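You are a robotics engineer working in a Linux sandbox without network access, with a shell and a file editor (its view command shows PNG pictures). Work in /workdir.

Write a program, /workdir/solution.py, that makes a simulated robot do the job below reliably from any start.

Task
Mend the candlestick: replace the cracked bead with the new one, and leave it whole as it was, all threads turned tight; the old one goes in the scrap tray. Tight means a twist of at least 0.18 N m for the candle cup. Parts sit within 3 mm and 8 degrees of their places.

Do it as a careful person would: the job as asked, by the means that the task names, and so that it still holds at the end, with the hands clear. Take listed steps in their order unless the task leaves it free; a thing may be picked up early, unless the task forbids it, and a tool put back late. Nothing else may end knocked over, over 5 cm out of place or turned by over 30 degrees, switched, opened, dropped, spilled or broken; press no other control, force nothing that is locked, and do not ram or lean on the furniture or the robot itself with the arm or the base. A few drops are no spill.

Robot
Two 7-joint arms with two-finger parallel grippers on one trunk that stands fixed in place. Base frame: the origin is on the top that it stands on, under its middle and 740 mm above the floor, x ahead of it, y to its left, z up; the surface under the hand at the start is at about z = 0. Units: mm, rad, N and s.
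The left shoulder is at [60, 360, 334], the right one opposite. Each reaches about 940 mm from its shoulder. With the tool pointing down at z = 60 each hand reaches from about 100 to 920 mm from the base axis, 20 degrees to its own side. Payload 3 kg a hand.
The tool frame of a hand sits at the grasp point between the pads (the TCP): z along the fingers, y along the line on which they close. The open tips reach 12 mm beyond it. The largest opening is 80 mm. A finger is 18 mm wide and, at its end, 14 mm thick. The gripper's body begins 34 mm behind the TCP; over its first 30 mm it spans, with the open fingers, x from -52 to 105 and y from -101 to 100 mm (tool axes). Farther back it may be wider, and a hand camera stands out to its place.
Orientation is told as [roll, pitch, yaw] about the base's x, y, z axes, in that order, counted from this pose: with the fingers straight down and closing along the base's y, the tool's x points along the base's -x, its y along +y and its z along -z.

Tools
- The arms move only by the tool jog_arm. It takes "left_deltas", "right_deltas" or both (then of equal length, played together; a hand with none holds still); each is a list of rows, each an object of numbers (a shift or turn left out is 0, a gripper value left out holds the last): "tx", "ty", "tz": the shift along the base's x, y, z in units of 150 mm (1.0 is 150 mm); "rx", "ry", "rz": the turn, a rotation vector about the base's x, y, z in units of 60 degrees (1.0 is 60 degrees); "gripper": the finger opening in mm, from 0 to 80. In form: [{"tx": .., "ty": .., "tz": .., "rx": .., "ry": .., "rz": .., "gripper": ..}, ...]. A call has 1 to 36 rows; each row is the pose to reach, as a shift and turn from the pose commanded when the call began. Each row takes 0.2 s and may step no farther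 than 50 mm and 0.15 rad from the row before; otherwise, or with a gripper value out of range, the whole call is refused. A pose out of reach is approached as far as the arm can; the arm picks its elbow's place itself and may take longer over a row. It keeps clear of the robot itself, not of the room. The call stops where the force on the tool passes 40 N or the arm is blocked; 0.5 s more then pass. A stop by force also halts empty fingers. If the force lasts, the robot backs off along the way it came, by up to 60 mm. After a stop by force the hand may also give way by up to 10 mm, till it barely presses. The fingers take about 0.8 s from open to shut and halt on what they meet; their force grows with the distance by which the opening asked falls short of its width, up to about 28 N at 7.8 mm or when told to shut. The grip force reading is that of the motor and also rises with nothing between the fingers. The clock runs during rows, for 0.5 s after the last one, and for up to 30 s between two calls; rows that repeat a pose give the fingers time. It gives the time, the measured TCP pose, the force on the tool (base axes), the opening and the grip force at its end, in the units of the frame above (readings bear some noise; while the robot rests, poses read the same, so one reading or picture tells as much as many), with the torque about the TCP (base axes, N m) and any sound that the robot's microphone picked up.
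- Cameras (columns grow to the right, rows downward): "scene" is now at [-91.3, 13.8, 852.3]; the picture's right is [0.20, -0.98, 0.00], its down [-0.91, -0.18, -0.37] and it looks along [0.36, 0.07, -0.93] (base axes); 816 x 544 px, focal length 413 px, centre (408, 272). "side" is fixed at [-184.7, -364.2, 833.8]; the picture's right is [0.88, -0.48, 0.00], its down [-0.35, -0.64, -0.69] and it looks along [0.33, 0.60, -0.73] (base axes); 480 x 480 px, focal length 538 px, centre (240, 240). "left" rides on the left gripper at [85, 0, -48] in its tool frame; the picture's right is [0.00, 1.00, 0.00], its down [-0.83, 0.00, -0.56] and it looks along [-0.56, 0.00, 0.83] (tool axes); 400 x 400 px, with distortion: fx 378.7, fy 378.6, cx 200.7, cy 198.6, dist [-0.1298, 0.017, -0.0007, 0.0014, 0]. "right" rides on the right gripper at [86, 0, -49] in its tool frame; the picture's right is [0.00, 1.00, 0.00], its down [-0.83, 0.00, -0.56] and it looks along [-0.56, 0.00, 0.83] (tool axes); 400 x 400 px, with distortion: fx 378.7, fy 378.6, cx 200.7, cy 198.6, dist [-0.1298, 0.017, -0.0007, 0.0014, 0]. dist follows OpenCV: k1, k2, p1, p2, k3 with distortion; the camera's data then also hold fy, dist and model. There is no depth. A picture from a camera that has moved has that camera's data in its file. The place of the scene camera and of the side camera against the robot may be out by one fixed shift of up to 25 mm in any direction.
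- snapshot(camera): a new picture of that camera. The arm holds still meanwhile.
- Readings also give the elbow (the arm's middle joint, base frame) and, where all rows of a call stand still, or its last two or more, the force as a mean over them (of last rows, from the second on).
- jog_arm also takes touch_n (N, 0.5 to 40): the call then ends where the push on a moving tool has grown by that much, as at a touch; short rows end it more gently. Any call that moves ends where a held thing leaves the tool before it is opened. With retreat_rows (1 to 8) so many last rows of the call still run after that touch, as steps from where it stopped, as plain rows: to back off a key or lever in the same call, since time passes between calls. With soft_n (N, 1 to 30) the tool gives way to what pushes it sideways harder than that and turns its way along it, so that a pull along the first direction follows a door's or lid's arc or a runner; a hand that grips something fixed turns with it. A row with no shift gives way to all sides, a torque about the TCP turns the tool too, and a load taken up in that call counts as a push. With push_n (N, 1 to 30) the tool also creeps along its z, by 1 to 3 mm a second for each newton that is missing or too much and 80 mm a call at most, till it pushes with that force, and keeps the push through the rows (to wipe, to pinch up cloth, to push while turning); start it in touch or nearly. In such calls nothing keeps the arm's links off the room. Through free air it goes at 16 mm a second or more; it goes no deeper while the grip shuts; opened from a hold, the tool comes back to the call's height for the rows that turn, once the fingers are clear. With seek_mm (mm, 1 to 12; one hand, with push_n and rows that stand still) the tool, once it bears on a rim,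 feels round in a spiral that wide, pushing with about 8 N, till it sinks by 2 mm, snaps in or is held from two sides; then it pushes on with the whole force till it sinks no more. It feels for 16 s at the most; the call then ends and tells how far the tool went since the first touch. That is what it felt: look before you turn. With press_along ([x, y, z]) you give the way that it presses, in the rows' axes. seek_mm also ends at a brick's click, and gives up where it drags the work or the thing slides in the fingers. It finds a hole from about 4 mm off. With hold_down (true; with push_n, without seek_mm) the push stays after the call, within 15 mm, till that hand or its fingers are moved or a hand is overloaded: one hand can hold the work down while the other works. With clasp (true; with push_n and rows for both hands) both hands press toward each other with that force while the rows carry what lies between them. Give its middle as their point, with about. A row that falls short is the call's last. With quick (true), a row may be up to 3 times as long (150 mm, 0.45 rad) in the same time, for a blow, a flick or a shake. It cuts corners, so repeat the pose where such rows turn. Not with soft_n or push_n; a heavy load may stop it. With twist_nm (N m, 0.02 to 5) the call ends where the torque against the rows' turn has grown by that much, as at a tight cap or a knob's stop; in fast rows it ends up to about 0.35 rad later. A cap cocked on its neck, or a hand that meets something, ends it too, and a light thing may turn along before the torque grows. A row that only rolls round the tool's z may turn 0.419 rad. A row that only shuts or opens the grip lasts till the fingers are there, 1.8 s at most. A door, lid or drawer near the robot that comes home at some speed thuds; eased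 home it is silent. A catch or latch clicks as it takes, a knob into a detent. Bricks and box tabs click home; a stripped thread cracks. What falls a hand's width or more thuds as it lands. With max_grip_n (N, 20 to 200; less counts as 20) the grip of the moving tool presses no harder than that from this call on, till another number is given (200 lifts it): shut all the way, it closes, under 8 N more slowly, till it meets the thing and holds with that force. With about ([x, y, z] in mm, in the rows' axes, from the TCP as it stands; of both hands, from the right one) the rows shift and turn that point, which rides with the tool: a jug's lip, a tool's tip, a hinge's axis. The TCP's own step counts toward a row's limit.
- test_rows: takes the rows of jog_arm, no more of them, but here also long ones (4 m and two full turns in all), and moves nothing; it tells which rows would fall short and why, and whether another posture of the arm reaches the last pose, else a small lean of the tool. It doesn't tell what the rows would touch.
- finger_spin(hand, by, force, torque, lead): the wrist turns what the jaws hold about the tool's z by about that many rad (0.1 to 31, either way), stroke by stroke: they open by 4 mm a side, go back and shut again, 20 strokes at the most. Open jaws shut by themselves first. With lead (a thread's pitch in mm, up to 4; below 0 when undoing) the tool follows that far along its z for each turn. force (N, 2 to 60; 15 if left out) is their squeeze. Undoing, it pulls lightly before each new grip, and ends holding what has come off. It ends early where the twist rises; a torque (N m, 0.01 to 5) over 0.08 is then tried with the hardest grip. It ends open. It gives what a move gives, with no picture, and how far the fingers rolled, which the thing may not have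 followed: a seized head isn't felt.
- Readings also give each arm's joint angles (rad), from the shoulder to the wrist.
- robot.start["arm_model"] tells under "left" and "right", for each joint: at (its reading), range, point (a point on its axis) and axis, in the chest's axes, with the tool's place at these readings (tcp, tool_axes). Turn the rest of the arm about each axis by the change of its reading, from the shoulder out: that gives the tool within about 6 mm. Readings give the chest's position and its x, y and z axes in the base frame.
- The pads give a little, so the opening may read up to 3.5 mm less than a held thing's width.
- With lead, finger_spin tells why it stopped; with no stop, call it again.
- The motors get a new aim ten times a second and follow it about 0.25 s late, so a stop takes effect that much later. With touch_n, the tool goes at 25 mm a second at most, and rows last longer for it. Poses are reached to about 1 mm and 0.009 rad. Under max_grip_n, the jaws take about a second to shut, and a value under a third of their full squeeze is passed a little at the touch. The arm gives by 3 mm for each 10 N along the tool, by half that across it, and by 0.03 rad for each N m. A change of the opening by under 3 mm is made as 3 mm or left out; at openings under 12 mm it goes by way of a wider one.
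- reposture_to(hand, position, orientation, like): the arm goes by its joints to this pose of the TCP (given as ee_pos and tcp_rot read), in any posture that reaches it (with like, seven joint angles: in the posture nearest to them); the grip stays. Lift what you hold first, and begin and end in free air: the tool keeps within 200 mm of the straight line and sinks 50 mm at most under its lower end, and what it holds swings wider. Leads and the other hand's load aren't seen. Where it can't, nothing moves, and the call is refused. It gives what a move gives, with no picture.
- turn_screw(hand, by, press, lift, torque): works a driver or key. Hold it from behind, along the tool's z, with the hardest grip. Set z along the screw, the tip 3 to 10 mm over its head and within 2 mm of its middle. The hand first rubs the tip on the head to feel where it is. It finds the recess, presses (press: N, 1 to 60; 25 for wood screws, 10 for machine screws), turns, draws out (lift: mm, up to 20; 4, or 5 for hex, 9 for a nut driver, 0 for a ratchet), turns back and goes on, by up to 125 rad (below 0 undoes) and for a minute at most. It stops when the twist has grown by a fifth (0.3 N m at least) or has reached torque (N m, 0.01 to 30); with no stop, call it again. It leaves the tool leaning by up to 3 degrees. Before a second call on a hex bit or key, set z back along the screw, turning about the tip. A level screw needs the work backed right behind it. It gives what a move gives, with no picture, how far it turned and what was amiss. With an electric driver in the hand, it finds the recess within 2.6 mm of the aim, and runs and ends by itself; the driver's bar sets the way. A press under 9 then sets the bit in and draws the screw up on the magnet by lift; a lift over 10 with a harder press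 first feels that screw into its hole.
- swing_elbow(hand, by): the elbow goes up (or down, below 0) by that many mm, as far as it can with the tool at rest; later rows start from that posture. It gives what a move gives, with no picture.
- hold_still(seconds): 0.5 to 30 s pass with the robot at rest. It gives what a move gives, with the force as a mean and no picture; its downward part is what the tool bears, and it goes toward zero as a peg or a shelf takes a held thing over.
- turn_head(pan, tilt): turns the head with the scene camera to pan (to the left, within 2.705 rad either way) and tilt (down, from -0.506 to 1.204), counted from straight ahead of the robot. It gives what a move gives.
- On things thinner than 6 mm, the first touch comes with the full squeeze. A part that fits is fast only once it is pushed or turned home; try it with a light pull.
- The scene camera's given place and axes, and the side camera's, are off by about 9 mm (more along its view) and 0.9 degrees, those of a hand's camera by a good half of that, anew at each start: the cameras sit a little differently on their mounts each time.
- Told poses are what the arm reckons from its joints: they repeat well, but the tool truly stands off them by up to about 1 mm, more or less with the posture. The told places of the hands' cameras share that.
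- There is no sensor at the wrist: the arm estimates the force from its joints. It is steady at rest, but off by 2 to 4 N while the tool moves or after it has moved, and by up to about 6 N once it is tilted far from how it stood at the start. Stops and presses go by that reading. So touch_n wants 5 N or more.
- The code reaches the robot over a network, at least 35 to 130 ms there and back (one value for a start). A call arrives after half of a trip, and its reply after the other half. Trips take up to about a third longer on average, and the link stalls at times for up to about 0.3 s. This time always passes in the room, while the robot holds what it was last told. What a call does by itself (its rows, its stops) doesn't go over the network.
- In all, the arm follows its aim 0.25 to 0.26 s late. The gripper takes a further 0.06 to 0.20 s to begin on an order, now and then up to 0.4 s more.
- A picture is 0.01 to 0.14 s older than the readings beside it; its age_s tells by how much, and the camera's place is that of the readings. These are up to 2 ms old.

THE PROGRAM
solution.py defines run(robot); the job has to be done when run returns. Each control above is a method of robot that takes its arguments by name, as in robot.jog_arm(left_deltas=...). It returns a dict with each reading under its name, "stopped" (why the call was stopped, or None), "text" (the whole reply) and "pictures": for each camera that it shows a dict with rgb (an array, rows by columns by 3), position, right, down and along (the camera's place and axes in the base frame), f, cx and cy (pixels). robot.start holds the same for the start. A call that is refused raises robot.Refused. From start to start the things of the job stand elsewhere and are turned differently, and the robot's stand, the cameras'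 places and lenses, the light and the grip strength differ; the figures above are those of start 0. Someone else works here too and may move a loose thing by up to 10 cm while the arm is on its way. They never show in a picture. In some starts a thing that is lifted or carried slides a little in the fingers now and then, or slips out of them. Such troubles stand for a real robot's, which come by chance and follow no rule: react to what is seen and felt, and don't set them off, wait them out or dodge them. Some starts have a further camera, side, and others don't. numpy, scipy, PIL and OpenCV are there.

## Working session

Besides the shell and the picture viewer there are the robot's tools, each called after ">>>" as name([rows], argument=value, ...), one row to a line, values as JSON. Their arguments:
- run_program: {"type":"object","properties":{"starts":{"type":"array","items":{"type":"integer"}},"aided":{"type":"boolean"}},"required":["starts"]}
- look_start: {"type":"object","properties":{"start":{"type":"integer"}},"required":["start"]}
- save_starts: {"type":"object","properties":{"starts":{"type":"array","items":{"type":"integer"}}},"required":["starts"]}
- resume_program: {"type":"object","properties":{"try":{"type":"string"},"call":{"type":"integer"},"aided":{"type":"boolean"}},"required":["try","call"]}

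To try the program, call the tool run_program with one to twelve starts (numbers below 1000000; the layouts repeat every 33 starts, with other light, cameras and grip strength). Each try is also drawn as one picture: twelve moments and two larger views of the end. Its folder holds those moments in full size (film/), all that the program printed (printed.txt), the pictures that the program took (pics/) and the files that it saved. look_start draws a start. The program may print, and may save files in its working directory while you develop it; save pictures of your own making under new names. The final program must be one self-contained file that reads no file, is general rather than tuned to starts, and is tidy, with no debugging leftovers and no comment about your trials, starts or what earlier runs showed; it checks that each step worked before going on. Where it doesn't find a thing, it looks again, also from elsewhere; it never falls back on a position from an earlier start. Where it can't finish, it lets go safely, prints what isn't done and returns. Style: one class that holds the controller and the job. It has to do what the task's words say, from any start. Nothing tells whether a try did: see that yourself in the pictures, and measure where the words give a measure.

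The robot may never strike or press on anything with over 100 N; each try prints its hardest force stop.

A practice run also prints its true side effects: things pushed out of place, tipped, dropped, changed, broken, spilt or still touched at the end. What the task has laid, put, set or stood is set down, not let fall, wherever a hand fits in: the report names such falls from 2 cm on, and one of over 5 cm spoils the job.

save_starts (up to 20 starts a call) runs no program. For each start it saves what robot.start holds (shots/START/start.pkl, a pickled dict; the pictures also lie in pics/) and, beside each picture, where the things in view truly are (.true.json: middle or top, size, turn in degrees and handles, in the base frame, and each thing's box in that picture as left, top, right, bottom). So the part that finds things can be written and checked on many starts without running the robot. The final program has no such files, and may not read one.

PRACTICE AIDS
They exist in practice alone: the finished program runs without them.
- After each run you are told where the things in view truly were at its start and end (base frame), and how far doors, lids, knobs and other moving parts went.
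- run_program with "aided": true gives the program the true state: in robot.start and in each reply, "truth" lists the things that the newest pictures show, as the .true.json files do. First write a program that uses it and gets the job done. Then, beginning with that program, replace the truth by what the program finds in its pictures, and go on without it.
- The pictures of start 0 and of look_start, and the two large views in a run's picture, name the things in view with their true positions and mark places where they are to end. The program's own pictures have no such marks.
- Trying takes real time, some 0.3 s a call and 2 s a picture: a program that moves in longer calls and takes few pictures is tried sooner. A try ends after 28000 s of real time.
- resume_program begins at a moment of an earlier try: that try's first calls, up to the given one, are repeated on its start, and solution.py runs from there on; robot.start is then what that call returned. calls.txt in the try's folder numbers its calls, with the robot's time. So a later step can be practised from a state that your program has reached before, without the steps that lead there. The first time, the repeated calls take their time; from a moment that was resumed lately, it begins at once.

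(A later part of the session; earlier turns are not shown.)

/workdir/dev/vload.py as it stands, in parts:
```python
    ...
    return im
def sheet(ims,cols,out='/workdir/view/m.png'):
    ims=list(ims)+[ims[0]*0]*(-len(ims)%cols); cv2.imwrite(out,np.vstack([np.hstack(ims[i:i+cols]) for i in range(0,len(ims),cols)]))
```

>>> run_program(starts=[122,123,124,125,126,127,128,129,130,131,132,133])

```text
start 122: the program ran to its end; ended at 567 s after 356 calls; force stops 0; side effects: none; picture: runs/036_start122/film.png
truly, at the start (base frame, mm): candlestick foot middle [194.0, 147.0, 81.0], turned -162.0 degrees; large bead middle [194.0, 147.0, 51.0], turned -162.0 degrees; bead middle [166.0, -47.0, 18.0], turned 137.0 degrees; flat bead middle [194.0, 147.0, 117.0], turned -162.0 degrees; small bead middle [194.0, 147.0, 140.0], turned -162.0 degrees; candle cup middle [194.0, 147.0, 173.0], turned -162.0 degrees; cracked bead middle [194.0, 147.0, 90.0], turned -162.0 degrees; scrap tray top [101.0, -177.0, 4.0], turned -121.0 degrees; candlestick leaflet middle [426.0, 146.0, 133.0], turned -98.0 degrees
truly, at the end (base frame, mm): candlestick foot middle [195.0, 149.0, 81.0], turned -169.0 degrees; large bead middle [195.0, 149.0, 51.0], turned -169.0 degrees; bead middle [195.0, 149.0, 90.0], turned 130.0 degrees; flat bead middle [195.0, 149.0, 117.0], turned -155.0 degrees; small bead middle [195.0, 149.0, 140.0], turned 164.0 degrees; candle cup middle [195.0, 149.0, 173.0], turned -71.0 degrees; cracked bead middle [103.0, -180.0, 22.0], turned -86.0 degrees; scrap tray top [101.0, -177.0, 4.0], turned -121.0 degrees; candlestick leaflet middle [426.0, 146.0, 133.0], turned -98.0 degrees
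Trouble: the small bead didn't find the rod.
The candlestick is mended.

start 123: the program ran to its end; ended at 1540 s after 913 calls; force stops 0; side effects: none; picture: runs/036_start123/film.png
truly, at the start (base frame, mm): candlestick foot middle [109.0, 109.0, 81.0], turned -21.0 degrees; large bead middle [109.0, 109.0, 51.0], turned -21.0 degrees; bead middle [239.0, 66.0, 18.0], turned 79.0 degrees; flat bead middle [109.0, 109.0, 117.0], turned -21.0 degrees; small bead middle [109.0, 109.0, 140.0], turned -21.0 degrees; candle cup middle [109.0, 109.0, 173.0], turned -21.0 degrees; cracked bead middle [109.0, 109.0, 90.0], turned -21.0 degrees; scrap tray top [152.0, -147.0, 4.0], turned -82.0 degrees; candlestick leaflet middle [404.0, 1.0, 133.0], turned -88.0 degrees
truly, at the end (base frame, mm): candlestick foot middle [110.0, 111.0, 81.0], turned -18.0 degrees; large bead middle [110.0, 111.0, 51.0], turned -18.0 degrees; bead middle [110.0, 111.0, 90.0], turned -41.0 degrees; flat bead middle [109.0, 112.0, 118.0], turned -49.0 degrees; small bead middle [109.0, 111.0, 140.0], turned 28.0 degrees; candle cup middle [83.0, 26.0, 20.0], turned 55.0 degrees; cracked bead middle [155.0, -145.0, 22.0], turned 27.0 degrees; scrap tray top [152.0, -147.0, 4.0], turned -82.0 degrees
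Trouble: the fingers missed the candle cup.
Trouble: the fingers missed the candle cup.
Trouble: the fingers missed the candle cup.
Trouble: the fingers missed the candle cup.
Trouble: the fingers missed the candle cup.
Trouble: the fingers missed the candle cup.
Trouble: the fingers missed the candle cup.
Trouble: the fingers missed the candle cup.
Trouble: the fingers missed the candle cup.
Trouble: the fingers missed the candle cup.
Trouble: the fingers missed the candle cup.
Trouble: the fingers missed the candle cup.
Trouble: the fingers missed the candle cup.
Trouble: the fingers missed the candle cup.
Trouble: the fingers missed the candle cup.
Trouble: the fingers missed the candle cup.
Trouble: the fingers missed the candle cup.
Trouble: the fingers missed the candle cup.
Trouble: the fingers missed the candle cup.
Trouble: the fingers missed the candle cup.
Trouble: the fingers missed the candle cup.
Trouble: the fingers missed the candle cup.
Trouble: the fingers missed the candle cup.
Trouble: the fingers missed the candle cup.
Trouble: the fingers missed the candle cup.
Trouble: the fingers missed the candle cup.
Trouble: the fingers missed the candle cup.
Trouble: the fingers missed the candle cup.
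Trouble: the fingers missed the candle cup.
Trouble: the fingers missed the candle cup.
Not done: the candle cup isn't on the rod; the cup isn't tight.

start 124: the program ran to its end; ended at 532 s after 337 calls; force stops 0; side effects: none; picture: runs/036_start124/film.png
truly, at the start (base frame, mm): candlestick foot middle [226.0, 109.0, 81.0], turned -94.0 degrees; large bead middle [226.0, 109.0, 51.0], turned -94.0 degrees; bead middle [89.0, -62.0, 18.0], turned 156.0 degrees; flat bead middle [226.0, 109.0, 117.0], turned -94.0 degrees; small bead middle [226.0, 109.0, 140.0], turned -94.0 degrees; candle cup middle [226.0, 109.0, 173.0], turned -94.0 degrees; cracked bead middle [226.0, 109.0, 90.0], turned -94.0 degrees; scrap tray top [199.0, -67.0, 4.0], turned 105.0 degrees; candlestick leaflet middle [462.0, 164.0, 133.0], turned -84.0 degrees; scrap tray middle [199.0, -67.0, 12.0], turned 105.0 degrees
truly, at the end (base frame, mm): candlestick foot middle [225.0, 115.0, 81.0], turned -102.0 degrees; large bead middle [225.0, 115.0, 51.0], turned -101.0 degrees; bead middle [225.0, 115.0, 90.0], turned 100.0 degrees; flat bead middle [225.0, 115.0, 117.0], turned 153.0 degrees; small bead middle [225.0, 115.0, 140.0], turned -116.0 degrees; candle cup middle [225.0, 115.0, 173.0], turned -72.0 degrees; cracked bead middle [199.0, -68.0, 22.0], turned -15.0 degrees; scrap tray top [199.0, -67.0, 4.0], turned 105.0 degrees
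The candlestick is mended.

start 125: the program ran to its end; ended at 547 s after 326 calls; force stops 0; side effects: none; picture: runs/036_start125/film.png
truly, at the start (base frame, mm): candlestick foot middle [266.0, 6.0, 81.0], turned -63.0 degrees; large bead middle [266.0, 6.0, 51.0], turned -63.0 degrees; bead middle [133.0, -25.0, 18.0], turned 178.0 degrees; flat bead middle [266.0, 6.0, 117.0], turned -63.0 degrees; small bead middle [266.0, 6.0, 140.0], turned -63.0 degrees; candle cup middle [266.0, 6.0, 173.0], turned -63.0 degrees; cracked bead middle [266.0, 6.0, 90.0], turned -63.0 degrees; scrap tray top [74.0, -167.0, 4.0], turned -69.0 degrees; candlestick leaflet middle [481.0, 13.0, 133.0], turned -87.0 degrees
truly, at the end (base frame, mm): candlestick foot middle [269.0, 11.0, 81.0], turned -71.0 degrees; large bead middle [269.0, 11.0, 51.0], turned -71.0 degrees; bead middle [269.0, 10.0, 90.0], turned 3.0 degrees; flat bead middle [269.0, 10.0, 117.0], turned -26.0 degrees; small bead middle [269.0, 10.0, 140.0], turned -93.0 degrees; candle cup middle [269.0, 11.0, 173.0], turned 78.0 degrees; cracked bead middle [72.0, -168.0, 22.0], turned -151.0 degrees; scrap tray top [74.0, -167.0, 4.0], turned -69.0 degrees
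The candlestick is mended.

start 126: the program ran to its end; ended at 544 s after 342 calls; force stops 0; side effects: none; picture: runs/036_start126/film.png
truly, at the start (base frame, mm): candlestick foot middle [18.0, -173.0, 81.0], turned 92.0 degrees; large bead middle [18.0, -173.0, 51.0], turned 92.0 degrees; bead middle [108.0, -75.0, 18.0], turned -42.0 degrees; flat bead middle [18.0, -173.0, 117.0], turned 92.0 degrees; small bead middle [18.0, -173.0, 140.0], turned 92.0 degrees; candle cup middle [18.0, -173.0, 173.0], turned 92.0 degrees; cracked bead middle [18.0, -173.0, 90.0], turned 92.0 degrees; scrap tray top [157.0, 52.0, 4.0], turned 109.0 degrees
truly, at the end (base frame, mm): candlestick foot middle [16.0, -176.0, 81.0], turned 92.0 degrees; large bead middle [16.0, -176.0, 51.0], turned 92.0 degrees; bead middle [16.0, -175.0, 90.0], turned 13.0 degrees; flat bead middle [16.0, -175.0, 117.0], turned 92.0 degrees; small bead middle [16.0, -175.0, 140.0], turned 106.0 degrees; candle cup middle [16.0, -176.0, 173.0], turned -61.0 degrees; cracked bead middle [157.0, 49.0, 22.0], turned 76.0 degrees; scrap tray top [157.0, 52.0, 4.0], turned 109.0 degrees
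The candlestick is mended.

start 127: the program ran to its end; ended at 540 s after 342 calls; force stops 0; side effects: none; picture: runs/036_start127/film.png
truly, at the start (base frame, mm): candlestick foot middle [257.0, 18.0, 81.0], turned -109.0 degrees; large bead middle [257.0, 18.0, 51.0], turned -109.0 degrees; bead middle [67.0, -121.0, 18.0], turned -68.0 degrees; flat bead middle [257.0, 18.0, 117.0], turned -109.0 degrees; small bead middle [257.0, 18.0, 140.0], turned -109.0 degrees; candle cup middle [257.0, 18.0, 173.0], turned -109.0 degrees; cracked bead middle [257.0, 18.0, 90.0], turned -109.0 degrees; scrap tray top [226.0, -152.0, 4.0], turned -178.0 degrees; candlestick leaflet middle [464.0, 16.0, 133.0], turned -84.0 degrees; scrap tray middle [226.0, -152.0, 12.0], turned -178.0 degrees
truly, at the end (base frame, mm): candlestick foot middle [260.0, 27.0, 81.0], turned -126.0 degrees; large bead middle [260.0, 28.0, 51.0], turned -126.0 degrees; bead middle [260.0, 27.0, 90.0], turned 25.0 degrees; flat bead middle [260.0, 27.0, 117.0], turned -126.0 degrees; small bead middle [260.0, 27.0, 140.0], turned -144.0 degrees; candle cup middle [260.0, 27.0, 173.0], turned -77.0 degrees; cracked bead middle [225.0, -154.0, 22.0], turned -107.0 degrees; scrap tray top [226.0, -152.0, 4.0], turned -178.0 degrees
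Trouble: the new bead didn't find the rod.
The candlestick is mended.

start 128: the program ran to its end; ended at 526 s after 336 calls; force stops 0; side effects: none; picture: runs/036_start128/film.png
truly, at the start (base frame, mm): candlestick foot middle [127.0, 44.0, 81.0], turned -98.0 degrees; large bead middle [127.0, 44.0, 51.0], turned -98.0 degrees; bead middle [160.0, -84.0, 18.0], turned 99.0 degrees; flat bead middle [127.0, 44.0, 117.0], turned -98.0 degrees; small bead middle [127.0, 44.0, 140.0], turned -98.0 degrees; candle cup middle [127.0, 44.0, 173.0], turned -98.0 degrees; cracked bead middle [127.0, 44.0, 90.0], turned -98.0 degrees; scrap tray top [80.0, -191.0, 4.0], turned -98.0 degrees; candlestick leaflet middle [447.0, 148.0, 133.0], turned -83.0 degrees
truly, at the end (base frame, mm): candlestick foot middle [125.0, 50.0, 81.0], turned -111.0 degrees; large bead middle [125.0, 50.0, 51.0], turned -111.0 degrees; bead middle [125.0, 50.0, 90.0], turned 81.0 degrees; flat bead middle [125.0, 50.0, 117.0], turned -116.0 degrees; small bead middle [125.0, 50.0, 140.0], turned -109.0 degrees; candle cup middle [125.0, 50.0, 173.0], turned -130.0 degrees; cracked bead middle [84.0, -192.0, 22.0], turned -109.0 degrees; scrap tray top [80.0, -191.0, 4.0], turned -98.0 degrees
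The candlestick is mended.

start 129: the program ran to its end; ended at 663 s after 435 calls; force stops 0; side effects: none; picture: runs/036_start129/film.png
truly, at the start (base frame, mm): candlestick foot middle [195.0, 108.0, 81.0], turned -124.0 degrees; large bead middle [195.0, 108.0, 51.0], turned -124.0 degrees; bead middle [11.0, -120.0, 18.0], turned -49.0 degrees; flat bead middle [195.0, 108.0, 117.0], turned -124.0 degrees; small bead middle [195.0, 108.0, 140.0], turned -124.0 degrees; candle cup middle [195.0, 108.0, 173.0], turned -124.0 degrees; cracked bead middle [195.0, 108.0, 90.0], turned -124.0 degrees; scrap tray top [197.0, -53.0, 4.0], turned 2.0 degrees; candlestick leaflet middle [403.0, -97.0, 133.0], turned -86.0 degrees; scrap tray middle [197.0, -53.0, 12.0], turned 2.0 degrees
truly, at the end (base frame, mm): candlestick foot middle [196.0, 108.0, 81.0], turned -123.0 degrees; large bead middle [196.0, 108.0, 51.0], turned -122.0 degrees; bead middle [454.0, 525.0, 19.0], turned -112.0 degrees; flat bead middle [197.0, 108.0, 82.0], turned -165.0 degrees; small bead middle [86.0, -178.0, 16.0], turned -146.0 degrees; candle cup middle [239.0, 240.0, 20.0], turned 75.0 degrees; cracked bead middle [225.0, -52.0, 22.0], turned -76.0 degrees; scrap tray top [197.0, -53.0, 4.0], turned 2.0 degrees
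Trouble: the candlestick isn't where it was.
Trouble: the candlestick isn't where it was.
Trouble: can't find the candlestick.
Trouble: the candlestick isn't where it was.
Trouble: the candlestick isn't where it was.
Trouble: can't find the candlestick.
Trouble: the candlestick isn't where it was.
Trouble: can't find the candlestick.
Trouble: the candlestick isn't where it was.
Trouble: the candlestick isn't where it was.
Trouble: can't find the candlestick.
Not done: the small bead isn't on the rod; the candle cup isn't on the rod; the cup isn't tight.

start 130: the program ran to its end; ended at 527 s after 340 calls; force stops 0; side effects: none; picture: runs/036_start130/film.png
truly, at the start (base frame, mm): candlestick foot middle [79.0, 165.0, 81.0], turned -83.0 degrees; large bead middle [79.0, 165.0, 51.0], turned -83.0 degrees; bead middle [210.0, 39.0, 18.0], turned 114.0 degrees; flat bead middle [79.0, 165.0, 117.0], turned -83.0 degrees; small bead middle [79.0, 165.0, 140.0], turned -83.0 degrees; candle cup middle [79.0, 165.0, 173.0], turned -83.0 degrees; cracked bead middle [79.0, 165.0, 90.0], turned -83.0 degrees; scrap tray top [176.0, -115.0, 4.0], turned 58.0 degrees; candlestick leaflet middle [437.0, 3.0, 133.0], turned -85.0 degrees
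truly, at the end (base frame, mm): candlestick foot middle [77.0, 169.0, 81.0], turned -94.0 degrees; large bead middle [77.0, 169.0, 51.0], turned -94.0 degrees; bead middle [77.0, 169.0, 90.0], turned -5.0 degrees; flat bead middle [77.0, 169.0, 117.0], turned -92.0 degrees; small bead middle [78.0, 169.0, 140.0], turned -97.0 degrees; candle cup middle [77.0, 169.0, 173.0], turned 82.0 degrees; cracked bead middle [177.0, -115.0, 22.0], turned -85.0 degrees; scrap tray top [176.0, -115.0, 4.0], turned 58.0 degrees
The candlestick is mended.

start 131: the program ran to its end; ended at 547 s after 342 calls; force stops 0; side effects: none; picture: runs/036_start131/film.png
truly, at the start (base frame, mm): candlestick foot middle [164.0, 113.0, 81.0], turned -89.0 degrees; large bead middle [164.0, 113.0, 51.0], turned -89.0 degrees; bead middle [212.0, -8.0, 18.0], turned -33.0 degrees; flat bead middle [164.0, 113.0, 117.0], turned -89.0 degrees; small bead middle [164.0, 113.0, 140.0], turned -89.0 degrees; candle cup middle [164.0, 113.0, 173.0], turned -89.0 degrees; cracked bead middle [164.0, 113.0, 90.0], turned -89.0 degrees; scrap tray top [46.0, -164.0, 4.0], turned -79.0 degrees; candlestick leaflet middle [458.0, 183.0, 133.0], turned -105.0 degrees
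truly, at the end (base frame, mm): candlestick foot middle [167.0, 117.0, 81.0], turned -93.0 degrees; large bead middle [167.0, 117.0, 51.0], turned -93.0 degrees; bead middle [167.0, 117.0, 90.0], turned 96.0 degrees; flat bead middle [167.0, 116.0, 117.0], turned -78.0 degrees; small bead middle [167.0, 116.0, 140.0], turned -105.0 degrees; candle cup middle [167.0, 117.0, 173.0], turned -8.0 degrees; cracked bead middle [45.0, -164.0, 22.0], turned -102.0 degrees; scrap tray top [46.0, -164.0, 4.0], turned -79.0 degrees; candlestick leaflet middle [458.0, 183.0, 133.0], turned -105.0 degrees
The candlestick is mended.

start 132: the program ran to its end; ended at 524 s after 335 calls; force stops 0; side effects: none; picture: runs/036_start132/film.png
truly, at the start (base frame, mm): candlestick foot middle [265.0, 124.0, 81.0], turned -122.0 degrees; large bead middle [265.0, 124.0, 51.0], turned -122.0 degrees; bead middle [84.0, 128.0, 18.0], turned 9.0 degrees; flat bead middle [265.0, 124.0, 117.0], turned -122.0 degrees; small bead middle [265.0, 124.0, 140.0], turned -122.0 degrees; candle cup middle [265.0, 124.0, 173.0], turned -122.0 degrees; cracked bead middle [265.0, 124.0, 90.0], turned -122.0 degrees; scrap tray top [172.0, -121.0, 4.0], turned 148.0 degrees; candlestick leaflet middle [471.0, 207.0, 133.0], turned -96.0 degrees
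truly, at the end (base frame, mm): candlestick foot middle [264.0, 128.0, 81.0], turned -125.0 degrees; large bead middle [264.0, 128.0, 51.0], turned -125.0 degrees; bead middle [264.0, 128.0, 90.0], turned 94.0 degrees; flat bead middle [264.0, 128.0, 117.0], turned 145.0 degrees; small bead middle [264.0, 127.0, 140.0], turned 130.0 degrees; candle cup middle [264.0, 128.0, 173.0], turned -114.0 degrees; cracked bead middle [171.0, -122.0, 22.0], turned -150.0 degrees; scrap tray top [172.0, -121.0, 4.0], turned 148.0 degrees; candlestick leaflet middle [471.0, 207.0, 133.0], turned -96.0 degrees
The candlestick is mended.

start 133: the program ran to its end; ended at 545 s after 347 calls; force stops 0; side effects: none; picture: runs/036_start133/film.png
truly, at the start (base frame, mm): candlestick foot middle [189.0, 42.0, 81.0], turned -105.0 degrees; large bead middle [189.0, 42.0, 51.0], turned -105.0 degrees; bead middle [247.0, -98.0, 18.0], turned 39.0 degrees; flat bead middle [189.0, 42.0, 117.0], turned -105.0 degrees; small bead middle [189.0, 42.0, 140.0], turned -105.0 degrees; candle cup middle [189.0, 42.0, 173.0], turned -105.0 degrees; cracked bead middle [189.0, 42.0, 90.0], turned -105.0 degrees; scrap tray top [43.0, -156.0, 4.0], turned -82.0 degrees; candlestick leaflet middle [428.0, 24.0, 133.0], turned -79.0 degrees
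truly, at the end (base frame, mm): candlestick foot middle [191.0, 45.0, 81.0], turned -109.0 degrees; large bead middle [191.0, 45.0, 51.0], turned -109.0 degrees; bead middle [190.0, 45.0, 90.0], turned 171.0 degrees; flat bead middle [190.0, 45.0, 117.0], turned -94.0 degrees; small bead middle [190.0, 45.0, 140.0], turned -112.0 degrees; candle cup middle [191.0, 45.0, 173.0], turned -51.0 degrees; cracked bead middle [43.0, -153.0, 22.0], turned -161.0 degrees; scrap tray top [43.0, -156.0, 4.0], turned -82.0 degrees
Trouble: the new bead didn't come up cleanly.
The candlestick is mended.
```

View /workdir/runs/036_start123/film.png

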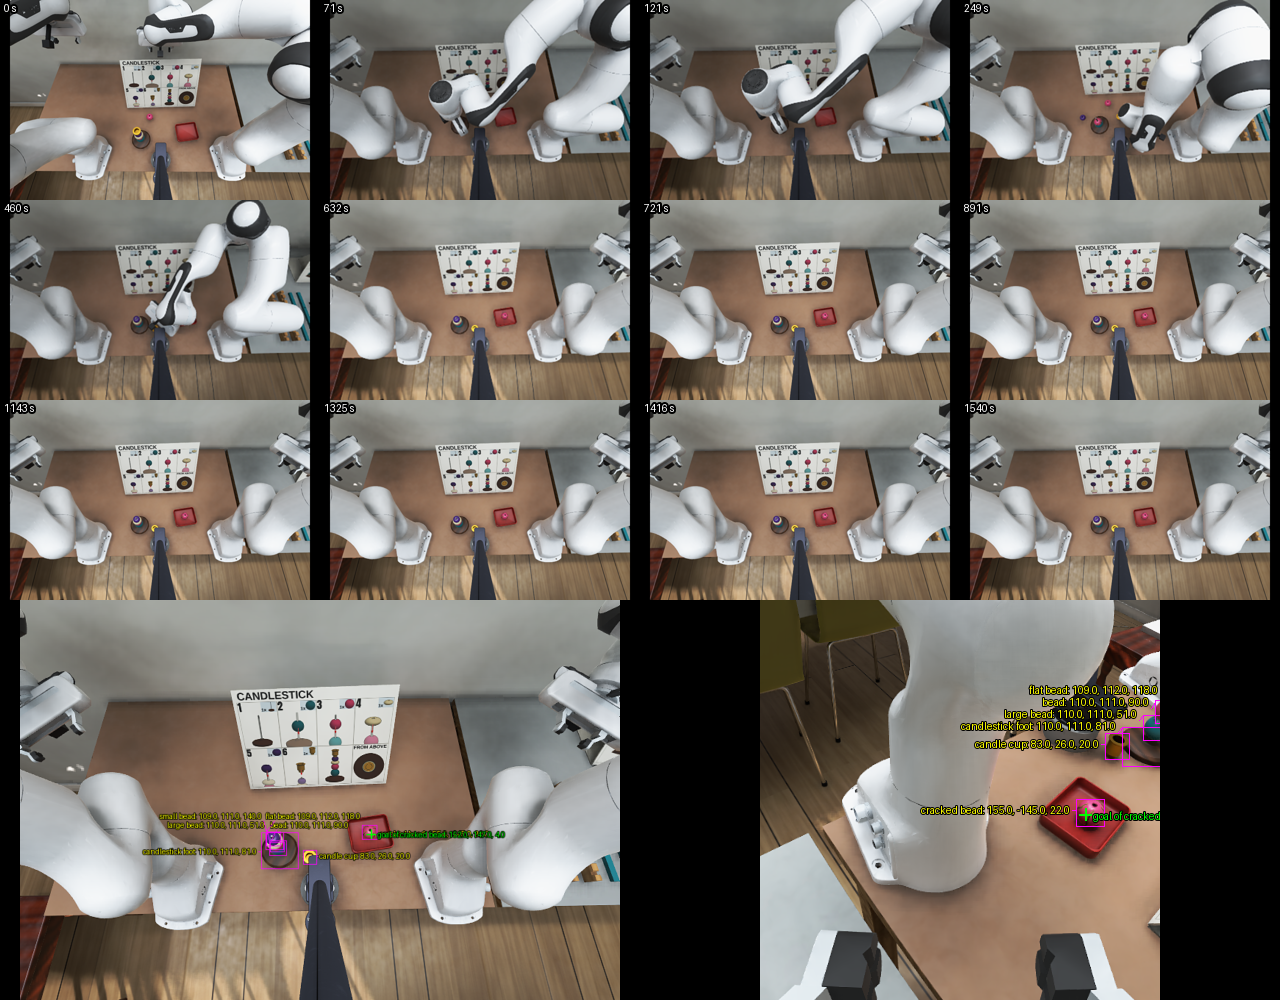

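View /workdir/runs/036_start129/film.png

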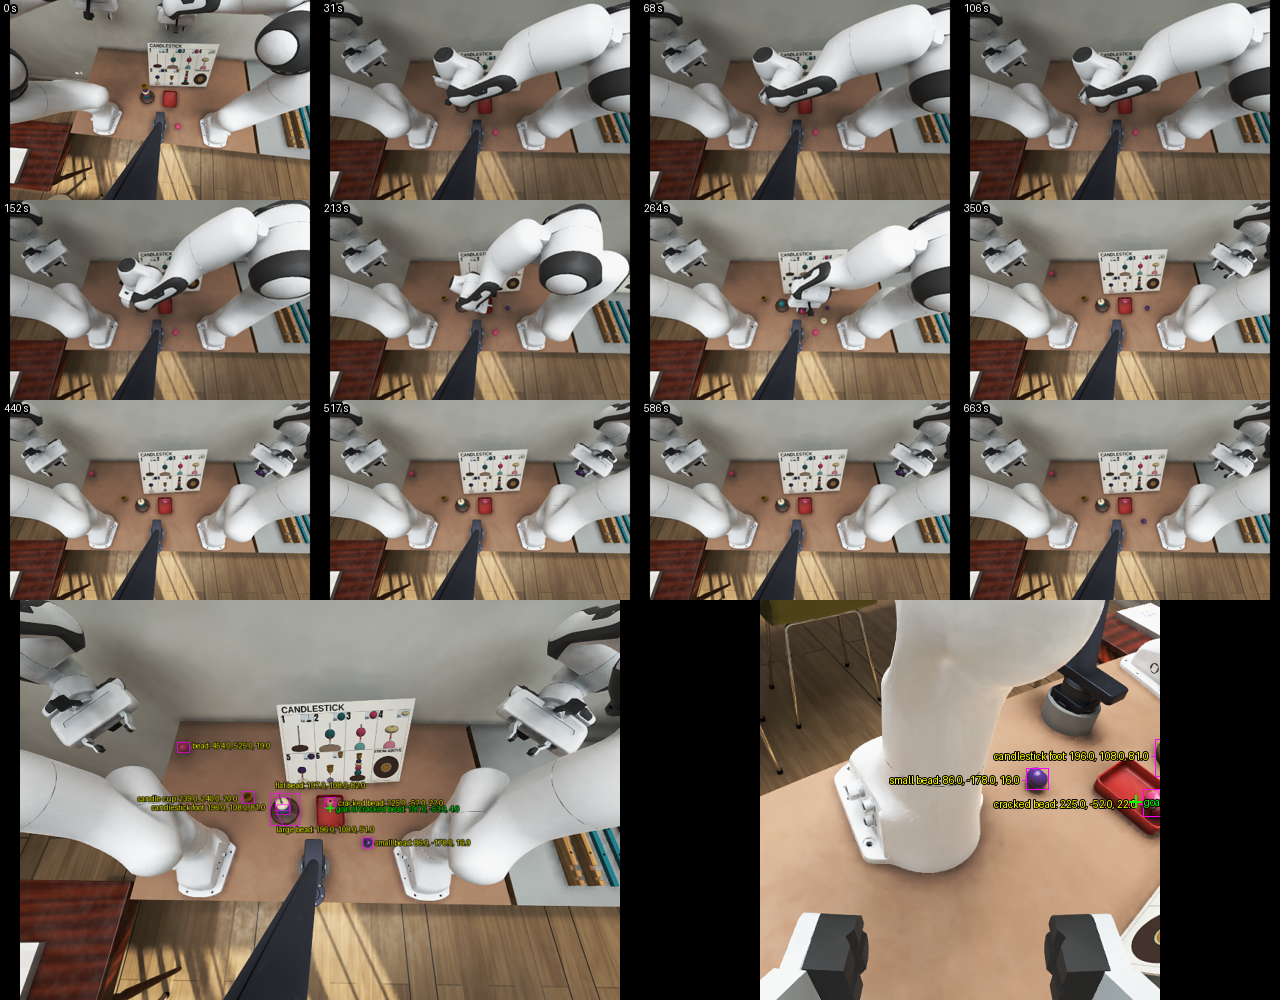

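```bash
cd /workdir && ls runs/036_start123/pics | grep png | tr '\n' ' '; echo; ls runs/036_start129/pics | grep png | tr '\n' ' '; echo; grep -n snapshot runs/036_start129/calls.txt | awk '{print $1}' | cut -d: -f2 | tr '\n' ' '; echo;  grep -n snapshot runs/036_start123/calls.txt | awk '{print $1}' | cut -d: -f2 | tr '\n' ' '
```

```text
000_left.png 000_right.png 000_scene.png 000_side.png 007_scene.png 015_right.png 018_right.png 021_right.png 025_right.png 029_right.png 045_right.png 059_right.png 072_right.png 084_right.png 097_right.png 109_right.png 120_right.png 130_right.png 136_right.png 143_right.png 146_right.png 155_right.png 162_right.png 165_right.png 177_right.png 184_right.png 189_right.png 198_right.png 201_right.png 208_right.png 211_right.png 221_right.png 229_right.png 233_right.png 243_right.png 250_right.png 253_right.png 262_right.png 270_right.png 274_right.png 277_right.png 284_right.png 292_scene.png 300_right.png 308_right.png 317_scene.png 325_right.png 333_right.png 341_scene.png 352_right.png 359_right.png 369_scene.png 374_right.png 381_right.png 386_scene.png 395_right.png 402_right.png 411_scene.png 417_right.png 424_right.png 432_scene.png 438_right.png 445_right.png 451_scene.png 458_right.png 465_right.png 471_scene.png 476_right.png 483_right.png 489_scene.png 497_right.png 504_right.png 511_scene.png 518_right.png 525_right.png 532_scene.png 541_right.png 548_right.png 558_scene.png 568_right.png 575_right.png 586_scene.png 593_right.png 600_right.png 608_scene.png 615_right.png 622_right.png 629_scene.png 638_right.png 645_right.png 653_scene.png 662_right.png 669_right.png 679_scene.png 686_right.png 693_right.png 702_scene.png 712_right.png 719_right.png 729_scene.png 735_right.png 742_right.png 748_scene.png 757_right.png 764_right.png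 775_scene.png 782_right.png 789_right.png 796_scene.png 804_right.png 811_right.png 816_scene.png 824_right.png 831_right.png 841_scene.png 849_right.png 856_right.png 865_scene.png 873_right.png 880_right.png 892_scene.png 900_right.png 907_right.png 916_scene.png 922_right.png 929_right.png 936_scene.png 946_right.png 
000_left.png 000_right.png 000_scene.png 000_side.png 008_scene.png 016_right.png 018_right.png 022_right.png 026_right.png 029_right.png 040_right.png 053_right.png 066_right.png 079_right.png 091_right.png 104_right.png 116_right.png 125_right.png 129_right.png 136_right.png 140_right.png 150_right.png 156_right.png 162_right.png 172_right.png 179_right.png 184_right.png 195_right.png 200_right.png 206_right.png 212_right.png 215_right.png 229_right.png 239_right.png 242_right.png 253_right.png 260_right.png 261_right.png 268_scene.png 273_right.png 282_right.png 283_right.png 288_scene.png 292_right.png 294_right.png 296_right.png 299_right.png 301_right.png 304_right.png 307_right.png 311_right.png 312_right.png 315_scene.png 323_right.png 324_right.png 330_scene.png 335_right.png 336_right.png 340_scene.png 344_right.png 346_right.png 348_right.png 351_right.png 354_right.png 356_right.png 360_right.png 364_right.png 365_right.png 369_scene.png 376_right.png 377_right.png 386_scene.png 390_right.png 392_right.png 394_right.png 397_right.png 400_right.png 402_right.png 405_right.png 411_right.png 412_right.png 416_scene.png 422_right.png 423_right.png 429_scene.png 435_right.png 436_right.png 440_scene.png 444_right.png 446_right.png 449_right.png 452_right.png 455_right.png 457_right.png 460_right.png 466_right.png 470_right.png 476_right.png 
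7 13 15 18 21 23 32 42 52 62 72 82 92 100 104 110 113 122 128 133 142 148 153 163 167 173 178 181 192 201 204 214 221 222 228 233 241 242 247 251 253 255 258 260 262 265 269 270 273 280 281 286 291 292 296 300 302 304 307 310 312 315 319 320 324 331 332 340 344 346 348 351 354 356 359 364 365 369 375 376 382 388 389 393 397 399 402 405 408 410 413 418 422 428 
6 12 15 17 20 23 36 46 56 66 76 86 96 104 110 116 119 127 133 136 147 153 158 166 169 175 178 187 194 198 207 214 217 225 232 236 239 246 253 261 268 277 285 292 300 310 317 326 331 338 343 352 359 367 373 380 387 393 400 406 413 420 426 431 438 444 452 459 466 473 480 487 496 503 512 522 529 539 546 553 561 568 575 582 590 597 605 614 621 631 638 645 654 664 671 681 687 694 700 709 716 727 734 741 748 756 763 768 776 783 793 801 808 817 825 832 843 851 858 867 873 880 887 897 
```

```bash
cd /workdir && cat > dev/pics.py <<'E'
import sys,cv2,numpy as np,glob
run=sys.argv[1]; ims=[]
for k in sys.argv[2:]:
    f=glob.glob(f'/workdir/runs/{run}/pics/{int(k):03d}_*.png')[0]; im=cv2.imread(f)
    if im.shape[1]>500: im=im[100:500,208:608]
    im=cv2.resize(im,(400,400)); cv2.putText(im,k,(5,20),0,.7,(0,255,255),2); ims.append(im)
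ims+=[ims[0]*0]*(-len(ims)%4); cv2.imwrite('/workdir/view/m.png',np.vstack([np.hstack(ims[i:i+4]) for i in range(0,len(ims),4)]))
E
python3 dev/pics.py 036_start129 215 229 239 242 253 260 261 268; sed -n 178,223p runs/036_start129/calls.txt | tr '\n' ';'
```

```text
178 283.3 s snapshot;179 284.9 s reposture_to;180 285.8 s reposture_to;181 285.8 s snapshot;182 287.4 s jog_arm;183 288.2 s jog_arm;184 290.8 s jog_arm;185 291.9 s jog_arm;186 293.5 s jog_arm;187 295.2 s jog_arm;188 297.3 s reposture_to;189 298.5 s jog_arm;190 300.2 s reposture_to;191 302.0 s reposture_to;192 302.1 s snapshot;193 303.9 s jog_arm;194 304.6 s jog_arm;195 306.8 s jog_arm;196 307.9 s jog_arm;197 308.9 s jog_arm;198 309.9 s jog_arm;199 310.8 s jog_arm;200 312.2 s jog_arm;201 312.2 s snapshot;202 314.5 s reposture_to;203 316.3 s reposture_to;204 316.3 s snapshot;205 317.6 s jog_arm;206 318.4 s jog_arm;207 321.0 s jog_arm;208 322.6 s jog_arm;209 324.4 s jog_arm;210 325.8 s reposture_to;211 327.3 s reposture_to;212 328.7 s reposture_to;213 329.8 s reposture_to;214 329.8 s snapshot;215 331.9 s jog_arm;216 332.6 s jog_arm;217 334.8 s jog_arm;218 337.1 s jog_arm;219 338.1 s jog_arm;220 339.6 s jog_arm;221 339.7 s snapshot;222 340.1 s snapshot;223 342.9 s reposture_to;
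```

View /workdir/view/m.png

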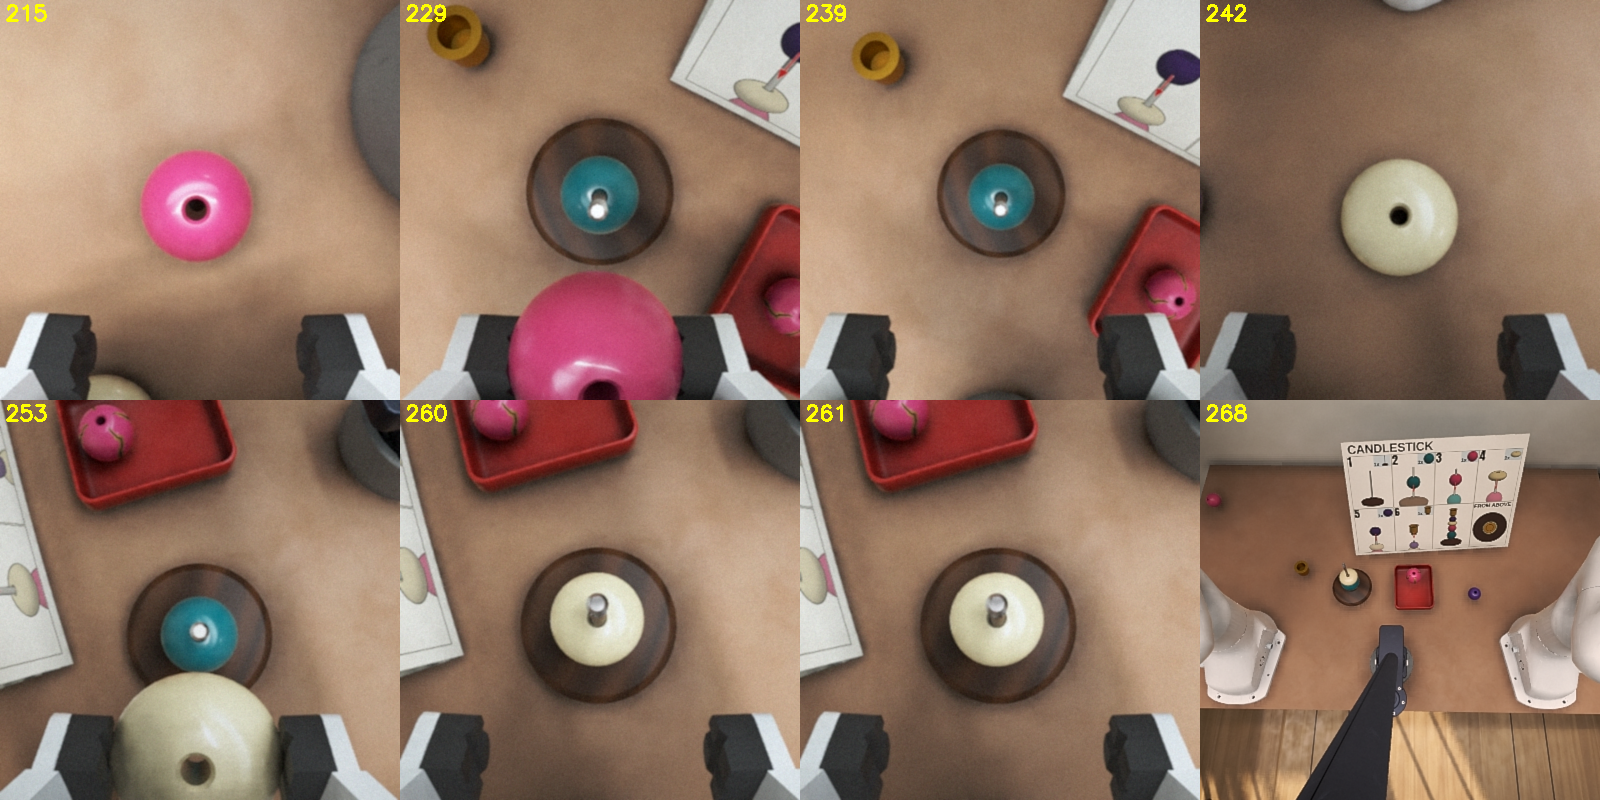

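```bash
cd /workdir && python3 dev/pics.py 036_start123 143 146 270 274 277 284 292 300 308 325 333 352; sed -n 236,270p runs/036_start123/calls.txt | tr '\n' ';'
```

```text
236 371.0 s snapshot;237 374.1 s reposture_to;238 376.1 s reposture_to;239 376.2 s snapshot;240 377.4 s jog_arm;241 378.2 s jog_arm;242 380.6 s jog_arm;243 381.3 s jog_arm;244 382.6 s jog_arm;245 384.2 s jog_arm;246 384.2 s snapshot;247 388.1 s reposture_to;248 389.7 s reposture_to;249 391.3 s reposture_to;250 392.9 s reposture_to;251 394.6 s reposture_to;252 396.2 s reposture_to;253 396.3 s snapshot;254 400.0 s reposture_to;255 401.9 s reposture_to;256 403.7 s reposture_to;257 405.3 s reposture_to;258 406.9 s reposture_to;259 408.4 s reposture_to;260 410.0 s reposture_to;261 410.1 s snapshot;262 411.8 s jog_arm;263 412.6 s jog_arm;264 415.0 s jog_arm;265 415.7 s jog_arm;266 417.0 s jog_arm;267 418.6 s jog_arm;268 418.6 s snapshot;269 423.4 s reposture_to;270 425.7 s reposture_to;
```

View /workdir/view/m.png

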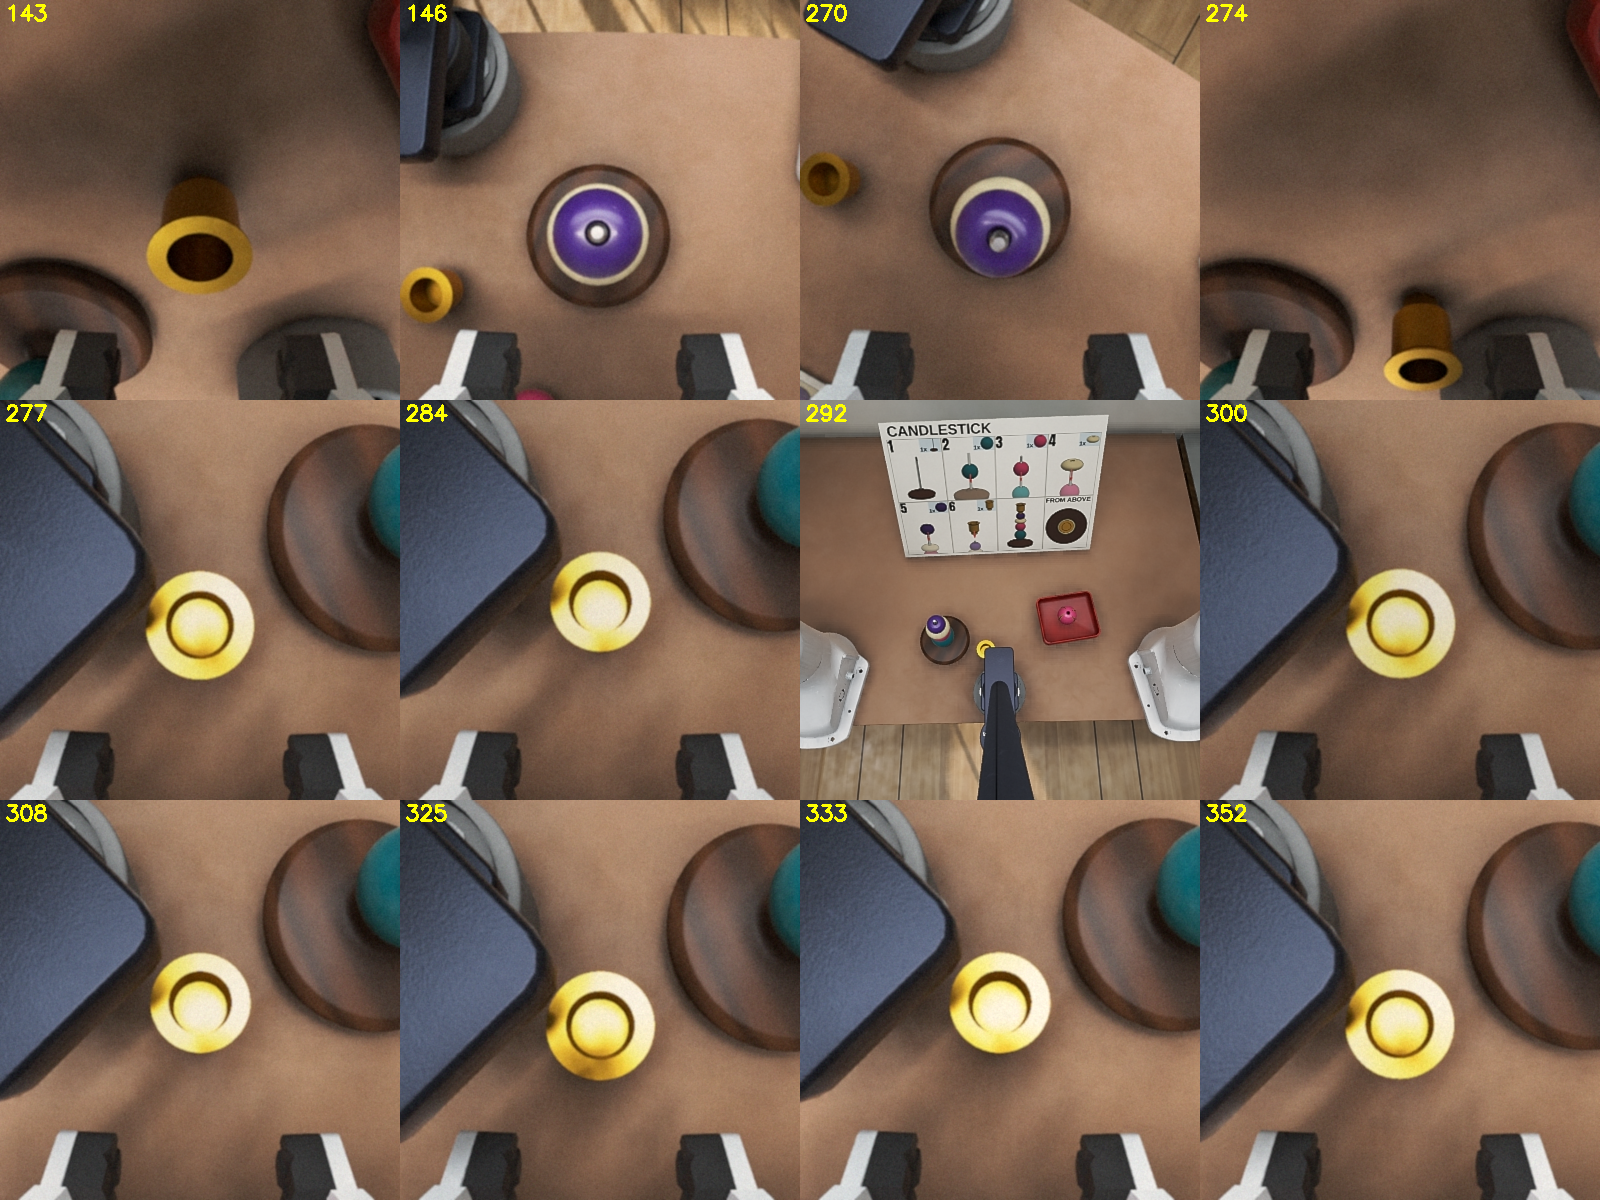

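```bash
cd /workdir && cat src/*.py dev/log.py > solution.py
```

```text
(no output)
```

>>> run_program(starts=[129,123,133], aided=true)

```text
start 129: the program ran to its end; ended at 552 s after 352 calls; force stops 0; side effects: none; picture: runs/037_start129/film.png
truly, at the start (base frame, mm): candlestick foot middle [195.0, 108.0, 81.0], turned -124.0 degrees; large bead middle [195.0, 108.0, 51.0], turned -124.0 degrees; bead middle [11.0, -120.0, 18.0], turned -49.0 degrees; flat bead middle [195.0, 108.0, 117.0], turned -124.0 degrees; small bead middle [195.0, 108.0, 140.0], turned -124.0 degrees; candle cup middle [195.0, 108.0, 173.0], turned -124.0 degrees; cracked bead middle [195.0, 108.0, 90.0], turned -124.0 degrees; scrap tray top [197.0, -53.0, 4.0], turned 2.0 degrees; candlestick leaflet middle [403.0, -97.0, 133.0], turned -86.0 degrees; scrap tray middle [197.0, -53.0, 12.0], turned 2.0 degrees
truly, at the end (base frame, mm): candlestick foot middle [195.0, 115.0, 81.0], turned -132.0 degrees; large bead middle [195.0, 115.0, 51.0], turned -132.0 degrees; bead middle [196.0, 115.0, 90.0], turned -179.0 degrees; flat bead middle [196.0, 115.0, 117.0], turned -175.0 degrees; small bead middle [196.0, 115.0, 140.0], turned -136.0 degrees; candle cup middle [195.0, 115.0, 173.0], turned -32.0 degrees; cracked bead middle [197.0, -48.0, 22.0], turned -76.0 degrees; scrap tray top [197.0, -53.0, 4.0], turned 2.0 degrees
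1 The candlestick is mended.

start 123: the program ran to its end; ended at 681 s after 432 calls; force stops 0; side effects: none; picture: runs/037_start123/film.png
truly, at the start (base frame, mm): candlestick foot middle [109.0, 109.0, 81.0], turned -21.0 degrees; large bead middle [109.0, 109.0, 51.0], turned -21.0 degrees; bead middle [239.0, 66.0, 18.0], turned 79.0 degrees; flat bead middle [109.0, 109.0, 117.0], turned -21.0 degrees; small bead middle [109.0, 109.0, 140.0], turned -21.0 degrees; candle cup middle [109.0, 109.0, 173.0], turned -21.0 degrees; cracked bead middle [109.0, 109.0, 90.0], turned -21.0 degrees; scrap tray top [152.0, -147.0, 4.0], turned -82.0 degrees; candlestick leaflet middle [404.0, 1.0, 133.0], turned -88.0 degrees
truly, at the end (base frame, mm): candlestick foot middle [98.0, 123.0, 81.0], turned -79.0 degrees; large bead middle [98.0, 123.0, 51.0], turned -79.0 degrees; bead middle [98.0, 123.0, 90.0], turned -103.0 degrees; flat bead middle [98.0, 123.0, 117.0], turned -102.0 degrees; small bead middle [98.0, 123.0, 140.0], turned -62.0 degrees; candle cup middle [98.0, 123.0, 173.0], turned -159.0 degrees; cracked bead middle [154.0, -145.0, 22.0], turned 28.0 degrees; scrap tray top [152.0, -147.0, 4.0], turned -82.0 degrees
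1 Trouble: the candle cup didn't find the rod.
1 The candlestick is mended.

start 133: the program ran to its end; ended at 568 s after 361 calls; force stops 0; side effects: none; picture: runs/037_start133/film.png
truly, at the start (base frame, mm): candlestick foot middle [189.0, 42.0, 81.0], turned -105.0 degrees; large bead middle [189.0, 42.0, 51.0], turned -105.0 degrees; bead middle [247.0, -98.0, 18.0], turned 39.0 degrees; flat bead middle [189.0, 42.0, 117.0], turned -105.0 degrees; small bead middle [189.0, 42.0, 140.0], turned -105.0 degrees; candle cup middle [189.0, 42.0, 173.0], turned -105.0 degrees; cracked bead middle [189.0, 42.0, 90.0], turned -105.0 degrees; scrap tray top [43.0, -156.0, 4.0], turned -82.0 degrees; candlestick leaflet middle [428.0, 24.0, 133.0], turned -79.0 degrees
truly, at the end (base frame, mm): candlestick foot middle [191.0, 53.0, 81.0], turned -121.0 degrees; large bead middle [191.0, 53.0, 51.0], turned -121.0 degrees; bead middle [191.0, 53.0, 90.0], turned -54.0 degrees; flat bead middle [191.0, 53.0, 117.0], turned -7.0 degrees; small bead middle [191.0, 53.0, 140.0], turned -137.0 degrees; candle cup middle [191.0, 53.0, 173.0], turned -59.0 degrees; cracked bead middle [40.0, -156.0, 22.0], turned -178.0 degrees; scrap tray top [43.0, -156.0, 4.0], turned -82.0 degrees
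1 The candlestick is mended.
```

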